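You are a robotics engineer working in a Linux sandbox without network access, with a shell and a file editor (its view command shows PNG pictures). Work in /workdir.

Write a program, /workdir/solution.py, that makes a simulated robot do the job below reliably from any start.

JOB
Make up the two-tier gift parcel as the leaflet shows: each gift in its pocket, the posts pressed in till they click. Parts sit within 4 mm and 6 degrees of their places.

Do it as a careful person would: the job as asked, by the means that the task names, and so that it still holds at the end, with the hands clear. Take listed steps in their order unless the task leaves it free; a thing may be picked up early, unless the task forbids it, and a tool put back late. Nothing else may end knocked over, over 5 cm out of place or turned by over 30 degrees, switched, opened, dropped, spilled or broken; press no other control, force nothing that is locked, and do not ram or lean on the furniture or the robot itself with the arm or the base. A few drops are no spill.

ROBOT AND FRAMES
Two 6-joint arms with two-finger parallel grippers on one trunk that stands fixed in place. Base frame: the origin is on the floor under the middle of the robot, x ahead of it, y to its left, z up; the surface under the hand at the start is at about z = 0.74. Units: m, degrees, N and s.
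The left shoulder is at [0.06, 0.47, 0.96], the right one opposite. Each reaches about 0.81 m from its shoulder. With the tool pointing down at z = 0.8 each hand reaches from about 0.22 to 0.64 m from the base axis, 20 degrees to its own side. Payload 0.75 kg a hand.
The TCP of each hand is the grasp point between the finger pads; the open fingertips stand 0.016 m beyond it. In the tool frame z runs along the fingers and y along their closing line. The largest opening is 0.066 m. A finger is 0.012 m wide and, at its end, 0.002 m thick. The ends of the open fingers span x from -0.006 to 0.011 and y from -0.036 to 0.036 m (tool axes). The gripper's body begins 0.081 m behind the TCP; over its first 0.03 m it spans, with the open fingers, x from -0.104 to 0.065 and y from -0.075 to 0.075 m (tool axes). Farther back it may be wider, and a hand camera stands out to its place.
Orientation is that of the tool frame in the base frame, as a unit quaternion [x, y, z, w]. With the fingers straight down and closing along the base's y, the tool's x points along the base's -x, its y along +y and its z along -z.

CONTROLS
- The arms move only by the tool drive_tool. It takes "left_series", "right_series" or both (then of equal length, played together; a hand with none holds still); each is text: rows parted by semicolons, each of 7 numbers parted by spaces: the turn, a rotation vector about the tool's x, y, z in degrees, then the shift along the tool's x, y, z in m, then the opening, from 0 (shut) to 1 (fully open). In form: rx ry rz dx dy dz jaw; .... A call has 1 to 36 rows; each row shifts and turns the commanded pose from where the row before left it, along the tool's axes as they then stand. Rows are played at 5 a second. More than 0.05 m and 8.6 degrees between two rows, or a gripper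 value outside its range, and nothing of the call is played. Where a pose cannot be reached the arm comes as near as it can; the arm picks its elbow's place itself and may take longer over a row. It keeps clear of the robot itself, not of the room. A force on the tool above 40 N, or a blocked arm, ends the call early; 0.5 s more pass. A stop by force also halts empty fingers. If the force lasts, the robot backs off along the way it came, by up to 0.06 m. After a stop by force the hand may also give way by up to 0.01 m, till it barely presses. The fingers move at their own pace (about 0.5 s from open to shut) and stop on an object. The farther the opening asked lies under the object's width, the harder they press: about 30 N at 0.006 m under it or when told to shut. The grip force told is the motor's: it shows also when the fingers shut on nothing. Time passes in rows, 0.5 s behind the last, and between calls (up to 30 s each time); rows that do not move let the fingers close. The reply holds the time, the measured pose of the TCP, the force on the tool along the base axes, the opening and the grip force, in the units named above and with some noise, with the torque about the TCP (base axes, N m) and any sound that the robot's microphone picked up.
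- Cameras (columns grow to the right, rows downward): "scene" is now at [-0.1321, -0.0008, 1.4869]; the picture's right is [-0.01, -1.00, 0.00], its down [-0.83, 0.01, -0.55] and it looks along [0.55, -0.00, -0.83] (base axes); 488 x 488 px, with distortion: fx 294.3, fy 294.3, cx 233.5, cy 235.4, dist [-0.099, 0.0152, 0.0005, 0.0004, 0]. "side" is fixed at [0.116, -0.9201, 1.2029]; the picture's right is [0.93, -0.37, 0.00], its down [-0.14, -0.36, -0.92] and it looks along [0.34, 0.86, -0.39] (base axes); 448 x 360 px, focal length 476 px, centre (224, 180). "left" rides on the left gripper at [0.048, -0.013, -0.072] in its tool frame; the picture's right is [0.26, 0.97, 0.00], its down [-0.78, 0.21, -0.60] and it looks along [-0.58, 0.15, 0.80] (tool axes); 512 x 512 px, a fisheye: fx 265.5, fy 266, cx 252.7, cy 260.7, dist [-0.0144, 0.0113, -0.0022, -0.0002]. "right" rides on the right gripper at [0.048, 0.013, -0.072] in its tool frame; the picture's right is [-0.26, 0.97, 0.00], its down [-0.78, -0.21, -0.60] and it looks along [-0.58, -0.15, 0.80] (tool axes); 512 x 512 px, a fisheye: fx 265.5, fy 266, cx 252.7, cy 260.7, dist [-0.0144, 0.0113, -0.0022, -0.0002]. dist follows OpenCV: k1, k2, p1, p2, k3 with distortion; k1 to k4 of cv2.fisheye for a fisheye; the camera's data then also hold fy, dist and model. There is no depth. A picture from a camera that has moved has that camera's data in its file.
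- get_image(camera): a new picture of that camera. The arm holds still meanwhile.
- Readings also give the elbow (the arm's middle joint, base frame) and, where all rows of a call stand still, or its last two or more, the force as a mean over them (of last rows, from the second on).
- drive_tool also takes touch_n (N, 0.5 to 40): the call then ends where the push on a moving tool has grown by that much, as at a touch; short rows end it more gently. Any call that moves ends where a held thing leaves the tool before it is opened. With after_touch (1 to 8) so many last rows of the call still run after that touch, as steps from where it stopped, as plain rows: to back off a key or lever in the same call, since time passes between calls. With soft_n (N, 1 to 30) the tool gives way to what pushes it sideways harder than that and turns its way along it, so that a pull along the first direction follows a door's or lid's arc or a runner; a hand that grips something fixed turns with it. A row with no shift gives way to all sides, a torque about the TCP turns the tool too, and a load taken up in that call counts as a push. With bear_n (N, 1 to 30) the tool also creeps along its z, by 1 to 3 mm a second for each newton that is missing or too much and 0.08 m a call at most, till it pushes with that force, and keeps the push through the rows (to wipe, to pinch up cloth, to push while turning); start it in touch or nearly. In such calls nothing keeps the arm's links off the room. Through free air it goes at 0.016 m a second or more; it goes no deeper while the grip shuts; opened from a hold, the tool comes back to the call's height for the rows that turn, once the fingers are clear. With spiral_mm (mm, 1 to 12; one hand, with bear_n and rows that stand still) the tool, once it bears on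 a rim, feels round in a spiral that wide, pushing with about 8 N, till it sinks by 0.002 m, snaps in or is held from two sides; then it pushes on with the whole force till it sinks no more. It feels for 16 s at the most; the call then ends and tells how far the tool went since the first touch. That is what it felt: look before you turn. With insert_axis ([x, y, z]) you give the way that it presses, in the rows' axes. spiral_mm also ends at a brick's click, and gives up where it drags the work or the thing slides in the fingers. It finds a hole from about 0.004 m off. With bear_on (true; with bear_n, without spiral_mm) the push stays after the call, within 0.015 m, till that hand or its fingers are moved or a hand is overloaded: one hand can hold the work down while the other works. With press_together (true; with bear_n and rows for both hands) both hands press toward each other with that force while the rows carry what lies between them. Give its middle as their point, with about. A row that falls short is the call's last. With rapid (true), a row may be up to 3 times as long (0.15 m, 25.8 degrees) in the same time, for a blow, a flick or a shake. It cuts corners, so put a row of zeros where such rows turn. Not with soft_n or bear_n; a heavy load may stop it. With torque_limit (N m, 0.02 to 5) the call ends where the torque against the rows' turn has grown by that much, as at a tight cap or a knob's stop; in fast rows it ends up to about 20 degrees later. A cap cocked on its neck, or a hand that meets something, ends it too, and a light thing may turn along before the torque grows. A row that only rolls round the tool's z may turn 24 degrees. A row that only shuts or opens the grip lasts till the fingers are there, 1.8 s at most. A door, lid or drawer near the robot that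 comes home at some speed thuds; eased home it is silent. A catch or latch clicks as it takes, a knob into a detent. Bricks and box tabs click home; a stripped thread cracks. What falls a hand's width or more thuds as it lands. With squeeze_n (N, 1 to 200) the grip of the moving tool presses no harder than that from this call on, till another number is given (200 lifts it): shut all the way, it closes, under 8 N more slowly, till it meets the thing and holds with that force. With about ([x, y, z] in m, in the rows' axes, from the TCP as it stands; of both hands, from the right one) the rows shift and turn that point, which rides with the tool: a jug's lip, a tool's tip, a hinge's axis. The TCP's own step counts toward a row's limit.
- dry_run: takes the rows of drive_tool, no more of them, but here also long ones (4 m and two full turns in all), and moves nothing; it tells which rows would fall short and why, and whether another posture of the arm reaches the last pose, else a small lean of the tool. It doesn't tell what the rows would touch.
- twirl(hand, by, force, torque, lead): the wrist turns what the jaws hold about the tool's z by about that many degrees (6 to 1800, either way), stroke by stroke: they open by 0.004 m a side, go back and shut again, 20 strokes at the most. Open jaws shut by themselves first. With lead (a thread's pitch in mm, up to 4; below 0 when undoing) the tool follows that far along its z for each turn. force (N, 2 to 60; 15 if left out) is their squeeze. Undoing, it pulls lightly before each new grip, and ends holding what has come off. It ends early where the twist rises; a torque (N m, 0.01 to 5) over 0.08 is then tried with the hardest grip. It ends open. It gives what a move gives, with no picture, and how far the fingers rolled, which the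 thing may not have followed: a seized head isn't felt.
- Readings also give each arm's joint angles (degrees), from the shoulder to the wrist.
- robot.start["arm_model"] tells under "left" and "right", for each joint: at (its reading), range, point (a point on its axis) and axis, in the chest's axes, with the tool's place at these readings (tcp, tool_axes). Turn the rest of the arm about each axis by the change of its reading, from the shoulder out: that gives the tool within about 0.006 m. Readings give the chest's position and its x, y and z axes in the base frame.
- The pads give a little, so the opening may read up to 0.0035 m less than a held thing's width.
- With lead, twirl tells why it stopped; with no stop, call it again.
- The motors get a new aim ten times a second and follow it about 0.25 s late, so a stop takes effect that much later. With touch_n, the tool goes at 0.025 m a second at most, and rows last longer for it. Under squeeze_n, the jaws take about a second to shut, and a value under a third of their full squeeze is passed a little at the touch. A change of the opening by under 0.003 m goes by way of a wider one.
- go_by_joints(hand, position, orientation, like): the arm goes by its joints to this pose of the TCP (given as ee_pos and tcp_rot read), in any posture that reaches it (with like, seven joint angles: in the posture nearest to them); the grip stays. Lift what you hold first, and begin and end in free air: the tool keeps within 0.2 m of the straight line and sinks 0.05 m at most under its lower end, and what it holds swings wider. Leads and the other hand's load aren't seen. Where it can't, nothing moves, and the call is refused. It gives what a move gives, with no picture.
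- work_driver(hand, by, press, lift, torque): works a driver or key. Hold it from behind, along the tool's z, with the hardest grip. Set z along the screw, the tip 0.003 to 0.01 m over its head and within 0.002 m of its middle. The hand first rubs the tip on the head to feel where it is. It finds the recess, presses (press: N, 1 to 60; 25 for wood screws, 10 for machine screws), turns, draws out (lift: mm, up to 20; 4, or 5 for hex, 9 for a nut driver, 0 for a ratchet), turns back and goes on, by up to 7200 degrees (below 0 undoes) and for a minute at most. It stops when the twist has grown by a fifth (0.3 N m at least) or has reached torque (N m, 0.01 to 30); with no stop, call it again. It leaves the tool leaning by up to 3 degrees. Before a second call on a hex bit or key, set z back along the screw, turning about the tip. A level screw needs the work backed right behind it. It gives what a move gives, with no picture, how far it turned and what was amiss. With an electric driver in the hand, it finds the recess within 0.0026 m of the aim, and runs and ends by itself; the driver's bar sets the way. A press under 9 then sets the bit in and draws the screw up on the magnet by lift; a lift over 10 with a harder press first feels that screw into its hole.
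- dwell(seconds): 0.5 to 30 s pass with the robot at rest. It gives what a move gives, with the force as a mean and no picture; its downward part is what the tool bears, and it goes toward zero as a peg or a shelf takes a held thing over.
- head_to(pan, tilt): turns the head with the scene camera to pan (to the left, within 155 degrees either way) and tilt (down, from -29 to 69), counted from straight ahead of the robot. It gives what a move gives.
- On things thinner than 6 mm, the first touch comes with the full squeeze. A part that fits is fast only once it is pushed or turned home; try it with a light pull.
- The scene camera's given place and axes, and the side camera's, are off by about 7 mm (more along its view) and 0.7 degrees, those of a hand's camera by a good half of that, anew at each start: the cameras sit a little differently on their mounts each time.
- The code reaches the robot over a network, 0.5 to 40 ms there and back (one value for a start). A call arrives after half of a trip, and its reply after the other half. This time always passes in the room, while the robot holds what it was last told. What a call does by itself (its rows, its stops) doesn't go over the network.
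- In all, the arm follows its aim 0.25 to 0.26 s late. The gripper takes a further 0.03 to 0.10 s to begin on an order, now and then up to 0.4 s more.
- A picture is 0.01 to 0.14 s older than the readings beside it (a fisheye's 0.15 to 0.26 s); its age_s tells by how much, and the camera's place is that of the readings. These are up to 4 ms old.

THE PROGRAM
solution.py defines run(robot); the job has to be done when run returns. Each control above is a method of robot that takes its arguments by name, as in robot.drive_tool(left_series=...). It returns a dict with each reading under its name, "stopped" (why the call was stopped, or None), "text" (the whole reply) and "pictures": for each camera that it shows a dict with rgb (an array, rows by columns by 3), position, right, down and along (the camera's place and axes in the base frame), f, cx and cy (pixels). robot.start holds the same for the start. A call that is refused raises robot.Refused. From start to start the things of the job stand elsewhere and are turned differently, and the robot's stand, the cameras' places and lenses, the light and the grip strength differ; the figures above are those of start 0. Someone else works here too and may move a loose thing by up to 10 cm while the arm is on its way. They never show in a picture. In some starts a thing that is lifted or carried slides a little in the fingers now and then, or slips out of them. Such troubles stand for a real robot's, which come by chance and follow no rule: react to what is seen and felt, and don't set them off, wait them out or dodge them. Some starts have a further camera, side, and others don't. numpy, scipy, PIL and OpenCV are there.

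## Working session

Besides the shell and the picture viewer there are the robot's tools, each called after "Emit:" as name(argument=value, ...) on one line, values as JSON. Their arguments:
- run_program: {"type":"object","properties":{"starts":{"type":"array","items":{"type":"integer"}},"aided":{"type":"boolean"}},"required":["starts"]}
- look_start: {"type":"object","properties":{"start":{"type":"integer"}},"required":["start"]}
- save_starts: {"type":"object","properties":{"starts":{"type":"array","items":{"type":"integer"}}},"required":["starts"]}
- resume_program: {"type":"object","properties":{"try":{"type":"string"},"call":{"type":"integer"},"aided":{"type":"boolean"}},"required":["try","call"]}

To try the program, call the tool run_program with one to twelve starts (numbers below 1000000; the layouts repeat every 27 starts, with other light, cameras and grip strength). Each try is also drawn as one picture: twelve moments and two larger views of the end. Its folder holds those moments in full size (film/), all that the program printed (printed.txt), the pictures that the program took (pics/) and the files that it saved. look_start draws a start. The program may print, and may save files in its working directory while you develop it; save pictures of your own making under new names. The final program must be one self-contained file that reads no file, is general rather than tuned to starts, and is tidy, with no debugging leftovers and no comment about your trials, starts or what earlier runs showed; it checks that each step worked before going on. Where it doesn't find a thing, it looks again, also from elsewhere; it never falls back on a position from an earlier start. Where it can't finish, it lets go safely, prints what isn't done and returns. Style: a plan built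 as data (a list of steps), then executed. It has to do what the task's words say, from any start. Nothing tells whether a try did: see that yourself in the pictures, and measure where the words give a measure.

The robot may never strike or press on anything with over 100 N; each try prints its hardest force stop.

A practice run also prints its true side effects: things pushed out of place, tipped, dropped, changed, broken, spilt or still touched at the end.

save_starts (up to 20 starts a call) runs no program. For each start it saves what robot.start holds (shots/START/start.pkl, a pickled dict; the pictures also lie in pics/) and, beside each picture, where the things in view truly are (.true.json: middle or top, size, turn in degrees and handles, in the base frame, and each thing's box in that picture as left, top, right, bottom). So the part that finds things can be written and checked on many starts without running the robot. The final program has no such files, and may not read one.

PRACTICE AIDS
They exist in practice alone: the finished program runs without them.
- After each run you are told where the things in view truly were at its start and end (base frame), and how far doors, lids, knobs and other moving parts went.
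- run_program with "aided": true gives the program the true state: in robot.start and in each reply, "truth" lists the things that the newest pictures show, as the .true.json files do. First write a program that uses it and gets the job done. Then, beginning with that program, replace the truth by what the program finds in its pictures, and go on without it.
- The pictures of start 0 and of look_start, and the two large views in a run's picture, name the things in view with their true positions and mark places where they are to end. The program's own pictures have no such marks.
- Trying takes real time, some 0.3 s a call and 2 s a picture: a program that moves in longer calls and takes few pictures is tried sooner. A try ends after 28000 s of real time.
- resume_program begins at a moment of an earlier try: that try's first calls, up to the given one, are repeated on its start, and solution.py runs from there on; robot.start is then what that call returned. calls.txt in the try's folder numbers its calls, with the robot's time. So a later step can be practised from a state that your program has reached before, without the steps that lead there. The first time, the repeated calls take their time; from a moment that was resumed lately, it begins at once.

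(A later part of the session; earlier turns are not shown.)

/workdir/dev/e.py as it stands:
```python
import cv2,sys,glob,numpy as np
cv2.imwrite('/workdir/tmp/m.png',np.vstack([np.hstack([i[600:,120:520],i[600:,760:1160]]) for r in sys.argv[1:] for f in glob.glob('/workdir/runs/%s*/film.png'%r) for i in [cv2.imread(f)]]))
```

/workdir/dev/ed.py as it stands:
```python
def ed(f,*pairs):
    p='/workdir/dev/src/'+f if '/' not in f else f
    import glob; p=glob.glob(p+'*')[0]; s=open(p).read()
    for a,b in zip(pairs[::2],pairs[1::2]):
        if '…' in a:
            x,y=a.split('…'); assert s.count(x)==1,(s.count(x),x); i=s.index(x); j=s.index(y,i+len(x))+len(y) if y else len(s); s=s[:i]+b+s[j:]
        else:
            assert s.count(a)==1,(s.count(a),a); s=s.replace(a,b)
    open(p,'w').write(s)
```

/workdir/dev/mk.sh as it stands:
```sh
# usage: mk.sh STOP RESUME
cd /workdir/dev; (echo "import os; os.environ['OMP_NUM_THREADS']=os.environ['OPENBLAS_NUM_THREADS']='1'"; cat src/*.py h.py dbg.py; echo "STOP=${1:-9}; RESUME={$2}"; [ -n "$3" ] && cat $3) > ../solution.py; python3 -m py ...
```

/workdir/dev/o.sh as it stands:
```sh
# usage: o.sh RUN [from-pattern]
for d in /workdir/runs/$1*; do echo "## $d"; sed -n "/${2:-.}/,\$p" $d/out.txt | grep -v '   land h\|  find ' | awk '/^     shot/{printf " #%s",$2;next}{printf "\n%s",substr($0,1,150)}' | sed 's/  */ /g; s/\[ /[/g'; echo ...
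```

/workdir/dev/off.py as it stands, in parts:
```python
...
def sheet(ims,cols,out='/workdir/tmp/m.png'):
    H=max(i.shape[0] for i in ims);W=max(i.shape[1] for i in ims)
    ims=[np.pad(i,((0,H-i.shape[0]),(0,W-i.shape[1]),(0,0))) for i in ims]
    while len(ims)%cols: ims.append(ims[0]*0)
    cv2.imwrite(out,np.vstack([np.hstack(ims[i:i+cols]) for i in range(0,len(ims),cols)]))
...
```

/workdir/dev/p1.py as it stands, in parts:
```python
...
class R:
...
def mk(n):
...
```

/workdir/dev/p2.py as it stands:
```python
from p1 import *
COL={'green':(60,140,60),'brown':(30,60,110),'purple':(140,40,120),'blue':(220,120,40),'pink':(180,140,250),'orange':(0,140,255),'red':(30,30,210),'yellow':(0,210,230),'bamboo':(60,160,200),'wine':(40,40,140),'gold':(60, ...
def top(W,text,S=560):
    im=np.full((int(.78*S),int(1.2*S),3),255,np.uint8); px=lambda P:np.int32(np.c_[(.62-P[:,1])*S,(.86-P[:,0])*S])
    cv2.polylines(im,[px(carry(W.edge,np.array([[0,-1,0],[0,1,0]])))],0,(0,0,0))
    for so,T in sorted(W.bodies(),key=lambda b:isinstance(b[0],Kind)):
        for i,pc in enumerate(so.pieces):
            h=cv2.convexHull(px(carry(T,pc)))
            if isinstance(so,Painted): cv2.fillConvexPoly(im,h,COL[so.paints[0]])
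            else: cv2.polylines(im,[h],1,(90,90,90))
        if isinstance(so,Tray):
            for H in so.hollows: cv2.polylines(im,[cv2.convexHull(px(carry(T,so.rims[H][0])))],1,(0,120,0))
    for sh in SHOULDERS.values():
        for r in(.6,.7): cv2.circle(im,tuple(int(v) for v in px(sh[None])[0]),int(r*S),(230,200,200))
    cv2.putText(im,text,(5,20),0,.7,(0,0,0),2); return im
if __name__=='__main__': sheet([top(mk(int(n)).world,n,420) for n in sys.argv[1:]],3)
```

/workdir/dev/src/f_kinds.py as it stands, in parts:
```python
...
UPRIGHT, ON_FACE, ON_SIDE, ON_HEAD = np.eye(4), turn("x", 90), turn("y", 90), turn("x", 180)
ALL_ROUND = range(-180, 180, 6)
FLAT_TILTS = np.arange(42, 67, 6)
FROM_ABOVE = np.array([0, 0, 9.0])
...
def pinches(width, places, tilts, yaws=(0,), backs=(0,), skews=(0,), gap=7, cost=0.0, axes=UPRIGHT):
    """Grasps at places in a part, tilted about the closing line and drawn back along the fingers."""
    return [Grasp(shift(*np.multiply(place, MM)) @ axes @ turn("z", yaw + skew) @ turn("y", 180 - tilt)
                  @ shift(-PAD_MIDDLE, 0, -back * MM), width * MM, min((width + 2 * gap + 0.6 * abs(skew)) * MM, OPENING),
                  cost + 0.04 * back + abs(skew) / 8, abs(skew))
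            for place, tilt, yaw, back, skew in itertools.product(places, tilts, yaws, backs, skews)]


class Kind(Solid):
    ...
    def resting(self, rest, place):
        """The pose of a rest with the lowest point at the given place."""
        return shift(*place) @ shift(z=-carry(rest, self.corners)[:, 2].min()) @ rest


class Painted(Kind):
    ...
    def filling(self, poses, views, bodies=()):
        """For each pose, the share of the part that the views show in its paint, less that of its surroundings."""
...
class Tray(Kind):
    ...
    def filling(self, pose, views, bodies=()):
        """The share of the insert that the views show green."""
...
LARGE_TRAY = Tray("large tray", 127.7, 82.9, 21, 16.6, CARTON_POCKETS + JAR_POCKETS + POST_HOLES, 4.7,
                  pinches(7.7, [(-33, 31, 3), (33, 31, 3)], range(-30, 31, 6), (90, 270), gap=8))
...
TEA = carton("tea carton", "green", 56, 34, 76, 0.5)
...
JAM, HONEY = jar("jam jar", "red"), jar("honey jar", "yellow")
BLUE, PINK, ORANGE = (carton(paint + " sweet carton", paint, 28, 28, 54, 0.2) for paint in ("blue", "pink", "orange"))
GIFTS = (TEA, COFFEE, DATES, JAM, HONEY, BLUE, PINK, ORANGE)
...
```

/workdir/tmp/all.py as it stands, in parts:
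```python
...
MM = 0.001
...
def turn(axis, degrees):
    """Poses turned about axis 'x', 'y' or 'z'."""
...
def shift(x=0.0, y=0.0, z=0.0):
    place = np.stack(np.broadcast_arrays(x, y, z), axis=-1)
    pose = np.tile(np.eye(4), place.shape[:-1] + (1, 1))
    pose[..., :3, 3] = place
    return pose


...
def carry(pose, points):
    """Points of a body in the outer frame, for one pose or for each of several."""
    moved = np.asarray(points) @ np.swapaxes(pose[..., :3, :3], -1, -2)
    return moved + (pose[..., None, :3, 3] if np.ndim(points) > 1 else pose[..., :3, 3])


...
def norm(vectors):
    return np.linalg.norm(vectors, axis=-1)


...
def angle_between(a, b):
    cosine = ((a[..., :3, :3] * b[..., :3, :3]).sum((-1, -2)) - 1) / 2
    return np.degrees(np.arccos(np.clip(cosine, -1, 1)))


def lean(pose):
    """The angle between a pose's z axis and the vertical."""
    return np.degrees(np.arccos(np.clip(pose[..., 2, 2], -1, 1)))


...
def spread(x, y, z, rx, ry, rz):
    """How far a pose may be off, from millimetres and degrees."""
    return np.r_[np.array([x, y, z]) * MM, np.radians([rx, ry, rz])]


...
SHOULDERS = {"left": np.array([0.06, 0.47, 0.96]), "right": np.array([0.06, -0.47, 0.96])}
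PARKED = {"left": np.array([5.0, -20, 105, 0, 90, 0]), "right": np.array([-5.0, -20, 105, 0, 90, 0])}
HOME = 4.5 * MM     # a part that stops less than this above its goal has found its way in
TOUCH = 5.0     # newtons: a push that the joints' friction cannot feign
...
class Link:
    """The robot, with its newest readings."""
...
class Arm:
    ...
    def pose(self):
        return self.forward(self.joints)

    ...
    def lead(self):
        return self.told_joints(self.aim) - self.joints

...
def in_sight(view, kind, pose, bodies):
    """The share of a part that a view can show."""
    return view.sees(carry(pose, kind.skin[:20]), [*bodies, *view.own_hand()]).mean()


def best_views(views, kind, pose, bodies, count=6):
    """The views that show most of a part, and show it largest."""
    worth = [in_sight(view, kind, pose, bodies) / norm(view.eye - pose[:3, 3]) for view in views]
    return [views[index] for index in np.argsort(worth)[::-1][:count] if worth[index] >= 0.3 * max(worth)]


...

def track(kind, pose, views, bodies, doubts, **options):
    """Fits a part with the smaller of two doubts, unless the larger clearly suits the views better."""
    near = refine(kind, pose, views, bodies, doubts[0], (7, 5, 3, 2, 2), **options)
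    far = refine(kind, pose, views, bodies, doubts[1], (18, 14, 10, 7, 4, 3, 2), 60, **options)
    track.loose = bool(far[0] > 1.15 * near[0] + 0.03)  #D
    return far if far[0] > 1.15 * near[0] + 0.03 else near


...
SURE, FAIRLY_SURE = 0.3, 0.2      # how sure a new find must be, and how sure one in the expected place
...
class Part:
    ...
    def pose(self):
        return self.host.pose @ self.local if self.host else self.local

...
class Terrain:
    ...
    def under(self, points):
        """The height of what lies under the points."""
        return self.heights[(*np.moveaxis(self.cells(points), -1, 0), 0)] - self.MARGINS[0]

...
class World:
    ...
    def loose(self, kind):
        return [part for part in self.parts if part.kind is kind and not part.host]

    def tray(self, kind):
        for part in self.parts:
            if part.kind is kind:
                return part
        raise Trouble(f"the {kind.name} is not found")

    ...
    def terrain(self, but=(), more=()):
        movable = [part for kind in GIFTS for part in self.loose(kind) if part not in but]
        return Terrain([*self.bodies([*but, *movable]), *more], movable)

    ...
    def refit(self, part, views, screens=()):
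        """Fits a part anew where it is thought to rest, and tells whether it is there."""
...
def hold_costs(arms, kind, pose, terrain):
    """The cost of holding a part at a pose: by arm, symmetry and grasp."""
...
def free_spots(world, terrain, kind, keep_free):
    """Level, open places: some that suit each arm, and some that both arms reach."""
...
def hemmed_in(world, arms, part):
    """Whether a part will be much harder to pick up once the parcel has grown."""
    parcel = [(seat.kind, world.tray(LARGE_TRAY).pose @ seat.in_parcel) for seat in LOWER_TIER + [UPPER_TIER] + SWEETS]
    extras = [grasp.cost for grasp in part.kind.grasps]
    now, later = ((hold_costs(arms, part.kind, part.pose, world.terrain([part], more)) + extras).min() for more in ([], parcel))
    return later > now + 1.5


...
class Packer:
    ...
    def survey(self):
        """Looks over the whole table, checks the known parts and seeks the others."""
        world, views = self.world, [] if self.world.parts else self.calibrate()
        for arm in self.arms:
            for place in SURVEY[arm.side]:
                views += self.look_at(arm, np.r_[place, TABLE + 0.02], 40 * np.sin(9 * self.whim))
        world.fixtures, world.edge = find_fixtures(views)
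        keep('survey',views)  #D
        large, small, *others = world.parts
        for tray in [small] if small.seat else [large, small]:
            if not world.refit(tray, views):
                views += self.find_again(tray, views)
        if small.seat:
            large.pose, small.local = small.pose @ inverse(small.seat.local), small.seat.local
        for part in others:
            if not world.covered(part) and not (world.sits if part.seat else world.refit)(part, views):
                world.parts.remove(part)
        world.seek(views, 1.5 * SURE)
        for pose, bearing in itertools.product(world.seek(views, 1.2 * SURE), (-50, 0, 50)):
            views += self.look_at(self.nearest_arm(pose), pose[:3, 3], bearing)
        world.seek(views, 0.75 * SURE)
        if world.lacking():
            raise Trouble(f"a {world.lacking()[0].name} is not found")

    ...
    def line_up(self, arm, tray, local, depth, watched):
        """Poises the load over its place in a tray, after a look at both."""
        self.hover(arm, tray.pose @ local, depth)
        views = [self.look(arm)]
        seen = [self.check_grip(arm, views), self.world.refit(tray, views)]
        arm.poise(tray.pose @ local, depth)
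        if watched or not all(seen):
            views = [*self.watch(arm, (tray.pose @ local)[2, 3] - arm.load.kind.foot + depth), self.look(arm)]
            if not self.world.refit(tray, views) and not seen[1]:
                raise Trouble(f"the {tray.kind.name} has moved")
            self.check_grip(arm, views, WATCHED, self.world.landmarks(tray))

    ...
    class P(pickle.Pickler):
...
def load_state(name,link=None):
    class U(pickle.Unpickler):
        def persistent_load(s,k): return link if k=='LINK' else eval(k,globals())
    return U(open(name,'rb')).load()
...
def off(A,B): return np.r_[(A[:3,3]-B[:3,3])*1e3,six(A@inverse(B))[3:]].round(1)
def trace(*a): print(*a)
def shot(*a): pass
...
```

```bash
cd /workdir/dev; python3 q.py 035
```

```text
## 035_start54 18 rms 1.04 (orange 0.86 l90) (honey 0.62 l17) (jam 0.56 l15) (honey 0.53 l4) (blue 0.47 l91) |72SITElar:R[0,0] |89-dat:L[54,54] 
   <refit date 1 0.50 [-3.4 7.9 -0.8 0.1 -0. 17. ] loose #10> |110tea:L[36,36] -0.7 |135cof:L[30,30] -0.0 |164dat:L[6,6] 0.3 |193jam:L[9,18] 1.0 |224hon:L[6,6] 1.3 |254jam:L[1,0] 0.5 |279hon:L[14,30] p0.9 |312pos:R[31,30] * p0.7 |348pos:R[18,18] 
   <in hand 1 0.00 [0.1 -0. 0.1 0. 0. 0. ] w 12.6 #64> * 0.0 |384pos:R[0,0] * 1.1 |421pos:R[0,0] * 1.1 |469sma:R[12,12] 
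   <refit large tray 2 0.00 [0.9 0.1 -2. -0.1 0. -0. ] #106> 
  !! Could not set the small tray on the posts: the large tray has moved.
 
   <refit large tray 6 0.13 [1. -0.1 -1.9 -0.1 0. -0. ] #109> |547sma:R[12,12] -0.7 |580blu:L[48,48] -0.1 |612pin:L[42,42] 0.1 |643ora:L[48,42] 2.2 |681pin:L[30,30] 1.1 
  !! Could not put the sweets in the small tray: no way is found to bring the blue sweet carton to its place.
 
  !! Could not put the sweets in the small tray: no way is found to bring the blue sweet carton to its place.
 
  !! Could not put the sweets in the small tray: no way is found to bring the blue sweet carton to its place.
 
  !! Could not put the sweets in the small tray: no way is found to bring the blue sweet carton to its place.
 
  !! Could not put the sweets in the small tray: no way is found to bring the blue sweet carton to its place.
 
   <refit sign 2 0.86 [-0.1 0.3 0.8 0.3 -3.3 -0.2] loose #234> 
   <sits blue sweet 3 0.68 [0.9 0.3 -2.8 3.7 1.3 8.2] loose #238> 
  !! Could not find the parts: a blue sweet carton is not found.
 
  !! Could not find the parts: a blue sweet carton is not found.
 
   <sits orange sweet 2 0.63 [-0.6 -2.7 -3. 10.9 0.5 -1.3] loose #256> (orange 0.48 l88) 
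  !! Could not find the parts: a blue sweet carton is not found.
 
   <refit orange sweet 2 0.17 [-0.6 -0.9 -0.1 -0. -0. 0.1] #275> (orange 0.50 l96) 
  !! Could not find the parts: a blue sweet carton is not found.
 
   <refit orange sweet 1 0.09 [-0. 0.2 -0.1 0. -0.2 1. ] #287> (orange 0.25 l10) 
  !! Could not find the parts: a blue sweet carton is not found.
 
   <refit small tray 6 0.18 [-0.2 -0.4 0.1 -0. 0. 0.1] #288> 
   <refit orange sweet 6 0.63 [0.7 1.6 -17.3 -0.5 9.5 8.5] loose #300> 
  !! Could not find the parts: a blue sweet carton is not found.
 CP 1065 end t 2149.4 cpu 234 21:09:40
## 035_start67 18 rms 1.04 (blue 0.61 l90) (tea 0.61 l13) (coffee 0.57 l92) (jam 0.56 l13) |72SITElar:L[6,6] |93tea:L[25,36] 
  !! ASTRAY [0.1 0.5 -2.3 -0.5 0.5 0.5]
 -0.1 |132cof:L[34,36] |132cof:L[24,66] |132cof:L[18,18] -0.5 |196dat:L[0,0] -0.6 |229jam:L[4,12] 1.0 |258hon:L[6,6] 1.1 |289jam:L[5,6] ppppp4.8 0.6 |356hon:L[0,0] 
   <in hand 1 0.00 [0.2 -0.5 0.2 0.1 0.2 -0. ] w 42.2 #56> 3.3 |387pos:R[31,30] * 0.5 |417pos:R[18,18] * -0.2 |455pos:R[1,0] 
   <in hand 1 0.00 [0.1 -0.8 -0.1 0.2 0.2 -0. ] w 12.6 #83> * 1.7 |490pos:R[0,0] * 2.1 |530sma:R[0,0] 0.7 |568blu:L[39,42] 0.2 |601pin:L[36,36] 1.2 |628ora:L[24,24] 1.5 |652pin:L[18,18] -0.6 |679blu:L[42,48] 
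   <refit blue sweet 1 0.85 [1.3 -2.1 -3.6 -3.4 -0.8 -0.8] loose #138> 1.5 |711sig:R[19,18] 1.3 |744arc:R[18,18] 2.3 
   <refit small tray 4 0.43 [0. 3.1 0.6 0.1 0. -0.2] loose #165> CP 794 end t 1316.3 cpu 96 20:58:02
```

```bash
cd /workdir/dev; python3 e.py 035_start54; sh o.sh 035_start54 "CP 580 put" | head -48 | cut -c1-140; cat s.py
```

```text
## /workdir/runs/035_start54

== CP 580 put the sweets in the small tray t 1072.4 cpu 85 20:54:10
== CP 580 blue sweet carton t 1072.4 cpu 85 20:54:10
 FILL blue sweet carton left cost 5.1 w28 (534 140 l0 y81) tilt 48 (510 -46 l0 y90) tilt 48 
 refit blue sweet carton 1 0.53 [-0.6 -0.3 0.4 0.1 -0. 1.1] #162
 at grasp [1.7 -0.6 0.6 -0.1 -0.2 -0.1] F 3.0
 closed 27.1 of 28.0 [3.1 -1.9 1.2 -0.4 -0.5 0.2]
 in hand 1 0.65 [-0.8 -0.8 0.9 0.1 -0.4 -0.1] w 27.1 #163
 refit small tray 1 0.77 [-3. -0.9 0.4 -0.1 0. -0.1] unsettled #164
 LANDED blue sweet carton short -0.1 [1. -0.5 -0.1 0.1 0.1 -0. ]
 sits blue sweet carton 1 0.79 [1.2 -1.1 0.5 0. 0.3 0.9] #165
== CP 612 pink sweet carton t 1113.6 cpu 86 20:54:36
 FILL pink sweet carton left cost 5.7 w28 (403 246 l0 y-1) tilt 42 (469 -48 l0 y-180) tilt 42 
 refit pink sweet carton 1 0.62 [-1.5 -0.7 0.8 0.3 0. -0.5] #166
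 at grasp [2. -0.8 -1.9 -0.1 -0.4 -0.1] F 2.7
 closed 27.0 of 28.0 [2.5 -1. -2.4 -0.3 -0.4 -0.2]
 in hand 1 0.51 [-2.3 -0.3 -0.3 -0. 0.8 -0.1] w 27.0 #167
 refit small tray 1 0.54 [2. 0.4 0.5 0. -0.1 0. ] unsettled #168
 LANDED pink sweet carton short 0.1 [1.1 0.3 0.1 0.5 0.4 -0. ]
 sits pink sweet carton 1 0.78 [0.2 0.4 -0.7 -0.4 -0.3 0.5] #169
== CP 643 orange sweet carton t 1157.7 cpu 86 20:55:05
 FILL orange sweet carton left cost 6.1 w28 (356 482 l90 y-163) tilt 48 (433 -47 l0 y90) tilt 42 
 refit orange sweet carton 1 0.36 [1. -0.3 -0. -0. 0. 0.3] #170
 at grasp [2.7 0.7 -1.4 0.3 -0.5 0. ] F 3.8
 closed 26.8 of 28.0 [3.6 1.2 -2.3 0.3 -0.5 0. ]
 in hand 1 0.55 [0. -0.5 0.7 -0. 0.3 -0.1] w 26.8 #171
 refit small tray 1 0.50 [-0.5 1.3 -0.1 -0. 0. 0.1] unsettled #172
 refit small tray 3 0.59 [-0.7 0.2 -0.8 -0. -0.1 -0.1] unsettled #173 #174
 in hand 3 0.77 [0.8 0.2 -1.1 0.1 -0.1 -0.1] w 26.8 213 370 [0. -0.2 0.2] [-0.3 0.1 -0.1] [0.5 0.2 -0.3] #175 #176 #177
 LANDED orange sweet carton short 2.2 [0.4 -1.4 2.2 0.3 0.4 0.2]
 sits orange sweet carton 1 0.74 [0.8 -1.2 -0.5 -0.1 -0.2 0.1] #178
== CP 681 pink sweet carton t 1214.4 cpu 88 20:55:47
 FILL pink sweet carton left cost 4.2 w28 (619 500 l0 y68) tilt 30 (394 -46 l0 y90) tilt 30 
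 refit pink sweet carton 1 0.78 [-0.4 -1.1 0.1 -0.1 0. 1.6] #179
 at grasp [-0.5 -0.2 -1.9 0. 0.1 -0. ] F 2.3
 closed 26.7 of 28.0 [-0.5 -0.4 -2.4 -0. 0.2 -0.2]
 in hand 1 0.75 [-0.4 -0.2 0.3 0.1 -0.1 0. ] w 26.7 #180
 refit small tray 1 0.75 [-0.5 -0.1 -0.4 -0. -0. -0.1] unsettled #181
 LANDED pink sweet carton short 1.1 [-0.2 -0.8 1.1 0.3 0.2 0.1]
 sits pink sweet carton 1 0.77 [0.3 -0.5 -0.1 0.2 0. 0.3] #182
== CP 709 blue sweet carton t 1260.8 cpu 89 20:56:14
Could not put the sweets in the small tray: no way is found to bring the blue sweet carton to its place.
== CP 713 find the parts t 1275.9 cpu 95 20:56:28
 refit small tray 5 0.44 [0.2 -0.3 -0.1 -0. 0. 0. ] unsettled #183 #184
 sits orange sweet carton 2 0.56 [-0.1 -0.3 -0.2 0. -0.1 0.3] #185
 refit sign 2 0.80 [-0.6 -0.1 0.4 0. 0. -0.4] #186 #187
 sits pink sweet carton 1 0.27 [-0.7 -0.5 0.1 -0. -0. 0.1] #188
# usage: s.py RUN shot.. [z=scale] [c=cols] [crop=px]
from off import *
run=glob.glob('/workdir/runs/%s*'%sys.argv[1])[0]; o=dict(a.split('=') for a in sys.argv[2:] if '=' in a); ims=[]
for n in [a for a in sys.argv[2:] if '=' not in a]:
    v,text,items,scr=load_state('%s/shots/%03d.pkl'%(run,int(n))); box=None
    if 'crop' in o:
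        c=int(o['crop']); u=v.project(carry(items[0][1],[0,0,float(o.get('dz',0))*1e-3])); u=np.clip(u,c,512-c); box=(u[0]-c,u[1]-c,u[0]+c,u[1]+c)
    ims.append(draw(v,[(*it,c) for it,c in zip(items,[(255,0,255),(255,255,0),(0,0,255),(0,255,255)]) ][::-1] if o.get('raw')is None else [],float(o.get('z',1)),box,float(o.get('g',1)),n+' '+text))
sheet(ims,int(o.get('c',3)))
```

View /workdir/tmp/m.png

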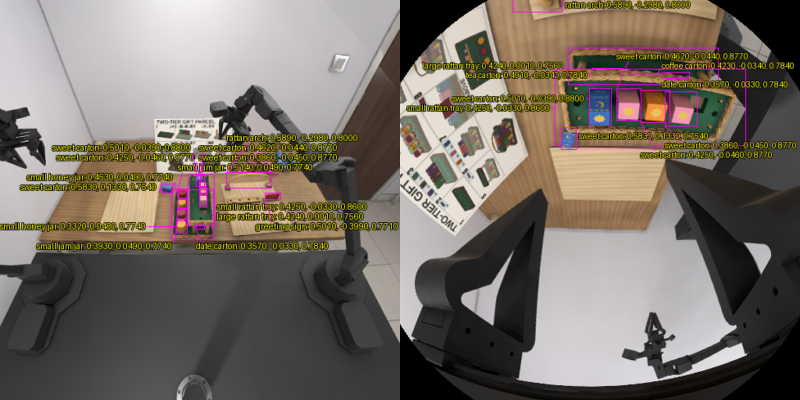

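```bash
cd /workdir/dev; sh o.sh 035_start54 "CP 709" | grep "sits blue\|sits orange\|CP\|small tray" | cut -c1-100 | head -40; grep "find blue\|find orange" ../runs/035_start54/out.txt | head -20;  cat > p3.py <<'EOF'
from p2 import *
for n in 110,709:
    p=load_state('/workdir/runs/035_start54/cp/%d.pkl'%n,Link(R(0))); W=p.world
    for s in W.loose(BLUE):
        t=W.terrain([s]); h=hold_costs(p.arms,BLUE,s.pose,t)[0].min(0)
        print(n,s.pose[:3,3],s.pose[:3,2],hemmed_in(W,p.arms,s),[(round(g.width*1e3),round(180-lean(g.pose)),round(c,1)) for g,c in zip(BLUE.grasps,h.tolist()) if c<9][:14])
t=W.terrain([s]); print(np.array(free_spots(W,t,BLUE,np.zeros((0,3)))))
EOF
python3 p3.py
```

```text
== CP 709 blue sweet carton t 1260.8 cpu 89 20:56:14
Could not put the sweets in the small tray: no way is found to bring the blue sweet carton to its pl
== CP 713 find the parts t 1275.9 cpu 95 20:56:28
 refit small tray 5 0.44 [0.2 -0.3 -0.1 -0. 0. 0. ] unsettled #183 #184
 sits orange sweet carton 2 0.56 [-0.1 -0.3 -0.2 0. -0.1 0.3] #185
 sits blue sweet carton 2 0.58 [1. -0.4 -0.1 0.1 0.2 -0. ] #190
== CP 739 set the large tray within reach t 1329.4 cpu 102 20:57:13
== CP 739 make room round it t 1329.4 cpu 102 20:57:13
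== CP 739 put the cartons in the back row t 1329.4 cpu 102 20:57:13
== CP 739 put the jars in the front row t 1329.4 cpu 102 20:57:13
== CP 739 press the posts in till they click t 1329.4 cpu 102 20:57:13
== CP 739 check the lower tier t 1329.4 cpu 102 20:57:13
== CP 739 set the small tray on the posts t 1329.4 cpu 102 20:57:13
== CP 739 put the sweets in the small tray t 1329.4 cpu 102 20:57:13
== CP 739 blue sweet carton t 1329.4 cpu 102 20:57:13
Could not put the sweets in the small tray: no way is found to bring the blue sweet carton to its pl
== CP 743 find the parts t 1346.5 cpu 108 20:57:29
 refit small tray 5 0.41 [-0.1 0.2 -0.1 -0. 0.1 0. ] unsettled #195 #196
 sits orange sweet carton 3 0.67 [-0.8 -1.4 -2.3 1.1 0.8 0.2] loose #197
 sits blue sweet carton 3 0.61 [0.6 -0.6 0.2 0.2 0.1 0.4] #202
== CP 769 set the large tray within reach t 1404.9 cpu 114 20:58:17
== CP 769 make room round it t 1404.9 cpu 114 20:58:17
== CP 769 put the cartons in the back row t 1404.9 cpu 114 20:58:17
== CP 769 put the jars in the front row t 1404.9 cpu 114 20:58:17
== CP 769 press the posts in till they click t 1404.9 cpu 114 20:58:17
== CP 769 check the lower tier t 1404.9 cpu 114 20:58:17
== CP 769 set the small tray on the posts t 1404.9 cpu 114 20:58:17
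== CP 769 put the sweets in the small tray t 1404.9 cpu 114 20:58:17
== CP 769 blue sweet carton t 1404.9 cpu 114 20:58:17
Could not put the sweets in the small tray: no way is found to bring the blue sweet carton to its pl
== CP 773 find the parts t 1421.2 cpu 119 20:58:31
 refit small tray 4 0.61 [0. -0.7 0.3 0. -0.1 -0.1] unsettled #207 #208
 sits orange sweet carton 1 0.27 [-0.1 -0.1 -0. -0. -0. 0. ] #209
 sits blue sweet carton 2 0.51 [0.5 -0.6 0.3 0. 0.2 0.6] #214
== CP 799 set the large tray within reach t 1478.6 cpu 125 20:59:20
== CP 799 make room round it t 1478.6 cpu 125 20:59:20
== CP 799 put the cartons in the back row t 1478.6 cpu 125 20:59:20
== CP 799 put the jars in the front row t 1478.6 cpu 125 20:59:20
== CP 799 press the posts in till they click t 1478.6 cpu 125 20:59:20
== CP 799 check the lower tier t 1478.6 cpu 125 20:59:20
  find orange sweet carton 0.86 [357.  482.2 751.3] lean 90 +
  find blue sweet carton 0.60 [533.2 139.7 765.2] lean 1 +
  find blue sweet carton 0.47 [590.9 131.  752. ] lean 91 +
  find blue sweet carton 0.29 [511.5 -49.5 886.4] lean 97 
  find blue sweet carton 0.22 [507.1 -34.1 887.5] lean 93 
  find blue sweet carton 0.14 [496.5 -16.8 889.1] lean 94 
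  find blue sweet carton 0.08 [580.4 134.5 801.3] lean 174 
  find blue sweet carton 0.32 [512.3 -51.  886.4] lean 97 
  find blue sweet carton 0.20 [506.9 -34.3 884.8] lean 97 
  find blue sweet carton 0.18 [502.1 -16.5 888.1] lean 92 
  find blue sweet carton 0.09 [579.9 134.1 795.5] lean 9 
  find blue sweet carton 0.05 [580.1 130.9 781.1] lean 91 
  find blue sweet carton 0.37 [505.8 -32.6 885.3] lean 108 
  find blue sweet carton 0.35 [485.1  -7.3 894.9] lean 99 
  find blue sweet carton 0.25 [510.9 -48.  892.1] lean 2 
  find blue sweet carton 0.07 [567.4 140.4 780.4] lean 83 
  find blue sweet carton 0.35 [503.2 -30.5 885.6] lean 110 
  find blue sweet carton 0.27 [482.3  -3.7 891.9] lean 91 
  find blue sweet carton 0.23 [521.4 -52.6 882.8] lean 92 
  find blue sweet carton 0.06 [565.5 139.9 782.5] lean 77 
110 [0.53 0.14 0.77] [-0.01 -0.    1.  ] False [(28, 48, 7.3), (28, 48, 7.3), (28, 42, 6.9), (28, 42, 6.9), (28, 42, 6.9), (28, 36, 6.7), (28, 36, 6.7), (28, 36, 6.7), (28, 30, 6.6), (28, 30, 6.6), (28, 30, 5.4), (28, 24, 6.5), (28, 24, 2.0), (28, 24, 0.8)]
110 [0.59 0.13 0.75] [-0.28 -0.96 -0.01] False []
709 [0.59 0.13 0.75] [-0.28 -0.96 -0.  ] False []
[[ 0.37  0.22  0.75]
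 [ 0.37  0.28  0.75]
 [ 0.38  0.33  0.75]
 [ 0.4   0.39  0.75]
 [ 0.35 -0.27  0.75]
 [ 0.35 -0.22  0.75]
 [ 0.37  0.22  0.75]
 [ 0.43  0.22  0.75]
 [ 0.35 -0.28  0.75]
 [ 0.37  0.28  0.75]]
```

```bash
cd /workdir/dev; sh o.sh 035_start54 "CP 799 blue" | grep "sits blue\|sits orange\|ASTRAY\|heard" | cut -c1-100 | head; python3 s.py 035_start54 214 226 238 256 crop=70 z=2.5 c=4
```

```text
 sits orange sweet carton 1 0.22 [0. -0.5 0.4 0. 0. 0. ] #221
 sits blue sweet carton 3 0.66 [0.7 -1. 0.2 0.1 0.2 0.5] #226
 sits orange sweet carton 3 0.69 [-0.1 -0.5 -0.9 0.4 -0.3 0.2] #233
 sits blue sweet carton 3 0.68 [0.9 0.3 -2.8 3.7 1.3 8.2] loose #238
 sits orange sweet carton 2 0.43 [-1. -0.2 -0.5 -0. -0. 0.2] #245
 sits orange sweet carton 2 0.63 [-0.6 -2.7 -3. 10.9 0.5 -1.3] loose #256
```

View /workdir/tmp/m.png

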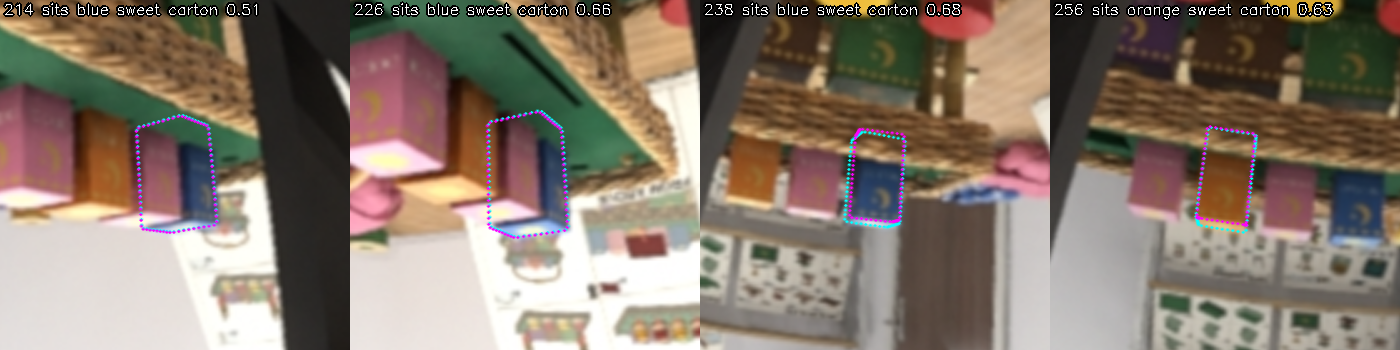

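```bash
cd /workdir/dev; awk '/CP 289/,/CP 387 press/' ../runs/035_start67/out.txt | grep -v "shot" | sed 's/  */ /g; s/\[ /[/g' | cut -c1-110 | awk '!/land h/ || /h-(9|1[0-9])/' | head -60
```

```text
== CP 289 jam jar t 520.9 cpu 63 20:48:28
 FILL jam jar left cost 3.6 w44 (583 496 l2 y13) tilt 5 (392 66 l0 y-0) tilt 6 
 refit jam jar 1 0.37 [-0.2 -0.1 -1. -1.7 -0.4 0.2] 
 at grasp [-0.3 -0.8 -1.5 -0.2 0. -0.1] F 1.8
 closed 42.5 of 44.0 [-0.3 -0.7 -1.9 -0.1 0.1 -0.1]
 in hand 1 0.20 [0.1 -0.5 0.2 0.1 -0. -0. ] w 42.3 
 refit large tray 1 0.65 [-0.2 0.2 -0.2 0.1 -0.1 -0. ] 
 land h-9.7 [-2. 1.3] [0.2 0.3 0. ] F [-3.0, 4.3, 0.9] [-0.4 -0.5]
 land h-11.7 [-1.4 0.7] [0.1 0.3 0. ] F [0.2, 0.2, 1.5] [-0.3 -0.5]
 land h-11.8 [-0.7 -0.2] [-0.2 -0.1 0. ] F [-0.9, 1.4, 4.9] [0.1 -0.8]
 peck h-11.8 [-0.7 -0.2] 0.0
 land h-11.3 [-0.6 -0.9] [-0.2 -0.2 -0.2] F [0.0, 0.4, 2.0] [-0.6 -0.6]
 land h-11.8 [-0.7 -1. ] [-0.1 -0. -0.2] F [-5.8, 6.7, 2.3] [-0.5 -0.4]
 land h-11.8 [-0.7 -1. ] [-0.1 -0. -0.2] F [-4.5, 6.3, 6.9] [-0.1 -0.5]
 peck h-11.8 [-0. -0.6] 0.0
 land h-11.8 [0.9 -0.7] [-0.1 -0. -0.2] F [-0.2, 1.3, 1.6] [-0.7 -0.4]
 land h-11.8 [1.1 -1. ] [-0.1 -0.1 -0.2] F [-1.6, 2.5, 10.1] [-0.3 -0.4]
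 peck h-11.8 [0.3 -1. ] -0.2
 land h-11.7 [0.2 -1.1] [-0.3 -0.3 -0. ] F [-0.1, 0.0, 3.2] [-0.6 -0.5]
 land h-11.8 [0.4 -1.1] [-0.3 -0.3 -0. ] F [-2.9, 3.8, 8.6] [-0.3 -0.5]
 peck h-11.8 [1.1 -1.6] -0.2
 land h-11.7 [1.2 -2.3] [-0.4 -0.3 -0.6] F [0.2, -0.3, 1.6] [-0.5 -0.6]
 land h-11.8 [1.3 -2.4] [-0.4 -0.3 -0.6] F [-2.1, 3.0, 7.7] [-0.2 -0.5]
 peck h-11.8 [1.1 -1.7] -0.3
 land h-11.6 [1.3 -1. ] [-0.6 -0.3 0.2] F [-4.4, 5.7, 1.8] [-0.5 -0.7]
 land h-11.8 [1.4 -1.1] [-0.6 -0.3 0.2] F [-2.1, 3.2, 7.4] [-0.2 -0.6]
 LANDED jam jar short 4.8 [1. -1.6 4.8 -0.6 -0.3 -0.2]
 in hand 1 0.21 [-0.1 -0.4 0.1 0. 0. -0. ] w 42.3 
 refit large tray 1 0.65 [1.1 -1.2 -0.1 -0. 0. -0. ] 
 refit large tray 3 0.64 [0.3 0.2 0.6 0. -0. -0. ] 
 in hand 3 0.42 [-0.4 0.8 3.4 -0.3 -0.2 0. ] w 42.3 235 373 [0.1 0.1 -0.1] [-0.3 -0.2 -0.5] [-0.1 -0.4 0.4]
 land h-9.7 [-0.4 -0. ] [0.1 -0.1 0.2] F [-0.6, -0.3, 1.9] [-0.5 -0.2]
 land h-13.1 [-0.6 0.1] [0.1 0. 0.2] F [-1.0, 0.7, 0.6] [-0.5 -0.2]
 land h-15.9 [-0.3 -0.2] [0.1 -0.1 0.2] F [-0.5, 0.1, 3.0] [-0.5 -0.2]
 land h-16.0 [0.6 -1.4] [-0.4 -0.2 0.2] F [0.0, -0.3, 5.0] [-0.1 -0.3]
 LANDED jam jar short 0.6 [0.4 -1.2 0.6 -0.4 -0.2 0.2]
 sits jam jar 1 0.42 [0. -1.2 -0.1 0.1 -0. -0. ] 
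== CP 356 honey jar t 602.8 cpu 65 20:49:23
 FILL honey jar left cost 3.6 w44 (483 235 l0 y-13) tilt 0 (333 65 l0 y-30) tilt 0 
 refit honey jar 1 0.28 [-0.9 -0.1 0.5 -0.2 0.4 0. ] 
 at grasp [-0.7 -0.7 -1.6 -0.1 -0.1 -0.2] F 2.6
 closed 42.4 of 44.0 [-0.7 -0.8 -2.1 -0.2 -0.1 -0.2]
 in hand 1 0.00 [0.2 -0.5 0.2 0.1 0.2 -0. ] w 42.2 
 refit large tray 1 0.40 [-0.4 0.1 -0.2 -0.1 0.1 -0. ] 
 refit large tray 3 0.69 [-0.1 0.3 0.4 0.1 0.1 0.1] 
 in hand 3 0.42 [-0.9 -0.9 2.5 -0.3 0.1 -0. ] w 42.2 96 206 [-0.2 0.1 -0.4] [0.1 -0.4 -0. ] [0.9 -1.2 1.3]
 land h-10.5 [-1. 1.5] [0.5 0.5 -0. ] F [-2.0, 1.7, 2.1] [-0.4 -0.3]
 land h-13.3 [-0.7 1.5] [0.7 0.4 -0. ] F [-0.7, 0.0, 2.1] [-0.5 -0.2]
 land h-13.3 [-0.1 0.7] [0.3 0.3 -0. ] F [-0.1, 0.5, 4.8] [0. -0.4]
 LANDED honey jar short 3.3 [0.1 0.5 3.3 0.3 0.3 -0. ]
 sits honey jar 1 0.45 [0.2 0.9 -0.3 -0.1 -0. 0. ] 
== CP 387 press the posts in till they click t 647.5 cpu 68 20:49:52
```

```bash
cd /workdir/dev; cat > e1.py <<'EOF'
from ed import ed
ed('d_','HOME = 4.5 * MM ','HOME = 6 * MM ')
ed('f_','''    for end, tilts in zip(ends, (FLAT_TILTS, -FLAT_TILTS)):…axes=ON_FACE)
''','''    grasps += pinches(depth, ends[:1], FLAT_TILTS, backs=(0, 5), skews=SKEWS, cost=1.0)
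    if square:
        grasps += pinches(height, [(0, 0, 0), (0, 0, 5)], range(-60, 61, 10), backs=(3, 9), cost=1.0, axes=ON_FACE)
        grasps += pinches(depth, [(0, 14, 3)], FLAT_TILTS - 6, (-90,), (4,), SKEWS, cost=1.0, axes=ON_FACE)
        grasps += pinches(depth, [(0, -14, 3)], FLAT_TILTS - 6, (90,), (4,), SKEWS, cost=1.0, axes=ON_FACE)
''','FLAT_TILTS = np.arange(42, 67, 6)','FLAT_TILTS, SKEWS = np.arange(42, 67, 6), (-24, -12, 12, 24)')
ed('h_','''    def sits(self, part, views):…sureness > SURE)
''','''    def shows_contents(self, tray, views):
        """Whether most of the parts in a tray that are in sight show where they should."""
        shown = []
        for part in self.parts:
            screens = self.screens([part])
            if part.host is tray and any(in_sight(view, part.kind, part.pose, screens) > 0.3 for view in views):
                shown.append(part.kind.filling(part.pose, views, screens) > SURE)
        trace('  contents',shown)  #D
        return sum(shown) > 0.6 * len(shown)

    def sits(self, part, views):
        """Whether a part is in its seat, unless the views clearly show otherwise."""
        kind, screens = part.kind, self.screens([part])
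        views = [view for view in views if in_sight(view, kind, part.pose, screens) > 0.3]
        if not views:
            return True
        sureness, pose = track(kind, part.pose, best_views(views, kind, part.pose, screens, 4), screens,
                               (spread(1.5, 1.5, 1, 1, 1, 2), spread(8, 8, 10, 8, 8, 8)), lead=1.7)
        astray = (norm(carry(pose, kind.middle) - carry(part.pose, kind.middle)) > 5 * MM
                  or (angle_between(pose, part.pose) if kind.turns else lean(pose)) > 6)
        trace('  sits',part.kind.name,len(views),'%.2f'%sureness,off(pose,part.pose),'loose'*track.loose); shot(views[0],'sits %s %.2f'%(part.kind.name,sureness),(part.kind,pose),(part.kind,part.pose))  #D
        return sureness > 0.2 * FAIRLY_SURE and not (astray and sureness > SURE)
''')
ed('g_','def track(kind, pose, views, bodies, doubts, **options):','def track(kind, pose, views, bodies, doubts, lead=1.15, **options):',
'unless the larger clearly suits the views better.','unless the larger suits the views better by a clear lead.',
'bool(far[0] > 1.15 *','bool(far[0] > lead *','return far if far[0] > 1.15 *','return far if far[0] > lead *')
ed('j_','''            if not world.refit(tray, views):
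                views +=''','''            if not world.refit(tray, views) and not world.shows_contents(tray, views):
                views +=''','if not self.world.refit(tray, views) and not seen[1]:','if not (self.world.refit(tray, views) or seen[1] or self.world.shows_contents(tray, views)):')
EOF
python3 e1.py; python3 p3.py | head -3; cat > p4.py <<'EOF'
# share of random gift poses that can be picked up at all
from p2 import *
p=mk(0); W=p.world; W.parts=[q for q in W.parts if q.kind not in GIFTS]; W.tray(LARGE_TRAY).pose=shift(.42,0,.761)@turn('z',180); t=W.terrain()
rng=np.random.default_rng(0); ims=[]
for k,rest in (BLUE,UPRIGHT),(BLUE,ON_FACE),(TEA,UPRIGHT),(TEA,ON_FACE),(JAM,UPRIGHT),(JAM,ON_FACE):
    bad=[]; n=0
    while n<250:
        xy=rng.uniform([.28,-.02],[.76,.56]); P=shift(*xy,0)@turn('z',rng.uniform(0,360))@k.resting(rest,(0,0,0)); h=t.under(carry(P,k.shell))
        if np.ptp(h)>.002 or h.max()>.75 or norm(xy-SHOULDERS['left'][:2])>.75: continue
        n+=1; P[2,3]+=h.max()
        if np.isinf(hold_costs(p.arms,k,P,t).min()): bad.append(Part(k,P))
    V=copy.copy(W); V.parts=W.parts+bad; ims.append(top(V,'%d/250'%len(bad),380))
sheet(ims,3)
EOF
python3 p4.py
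```

```text
110 [0.53 0.14 0.77] [-0.01 -0.    1.  ] False [(28, 48, 7.3), (28, 48, 7.3), (28, 42, 6.9), (28, 42, 6.9), (28, 42, 6.9), (28, 36, 6.7), (28, 36, 6.7), (28, 36, 6.7), (28, 30, 6.6), (28, 30, 6.6), (28, 30, 5.4), (28, 24, 6.5), (28, 24, 2.0), (28, 24, 0.8)]
110 [0.59 0.13 0.75] [-0.28 -0.96 -0.01] False [(28, 125, 7.3), (28, 122, 6.7), (28, 131, 7.3), (28, 128, 6.9), (28, 137, 7.5)]
709 [0.59 0.13 0.75] [-0.28 -0.96 -0.  ] False [(28, 125, 1.4), (28, 122, 0.5), (28, 131, 1.2), (28, 128, 0.7), (28, 137, 1.9), (28, 133, 1.3)]
```

View /workdir/tmp/m.png

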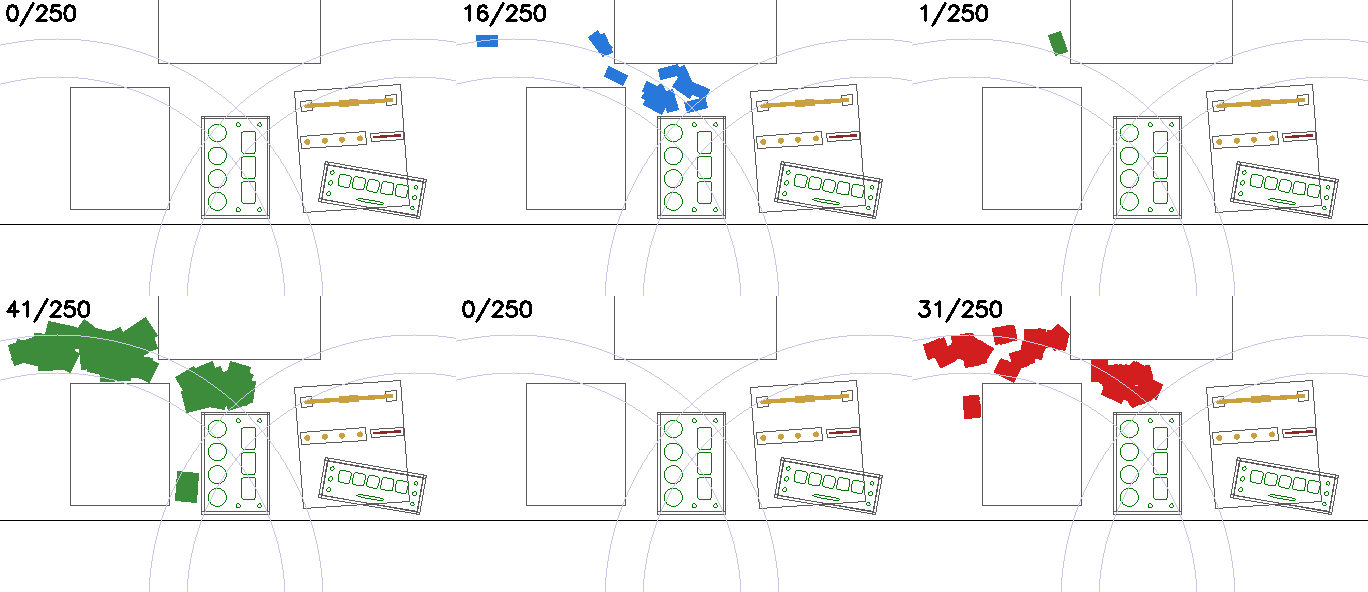

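```bash
cd /workdir/dev; echo "MISHAPS_PER_STEP=4" >> dbg.py; sh mk.sh 99 ""
```

```text
(no output)
```

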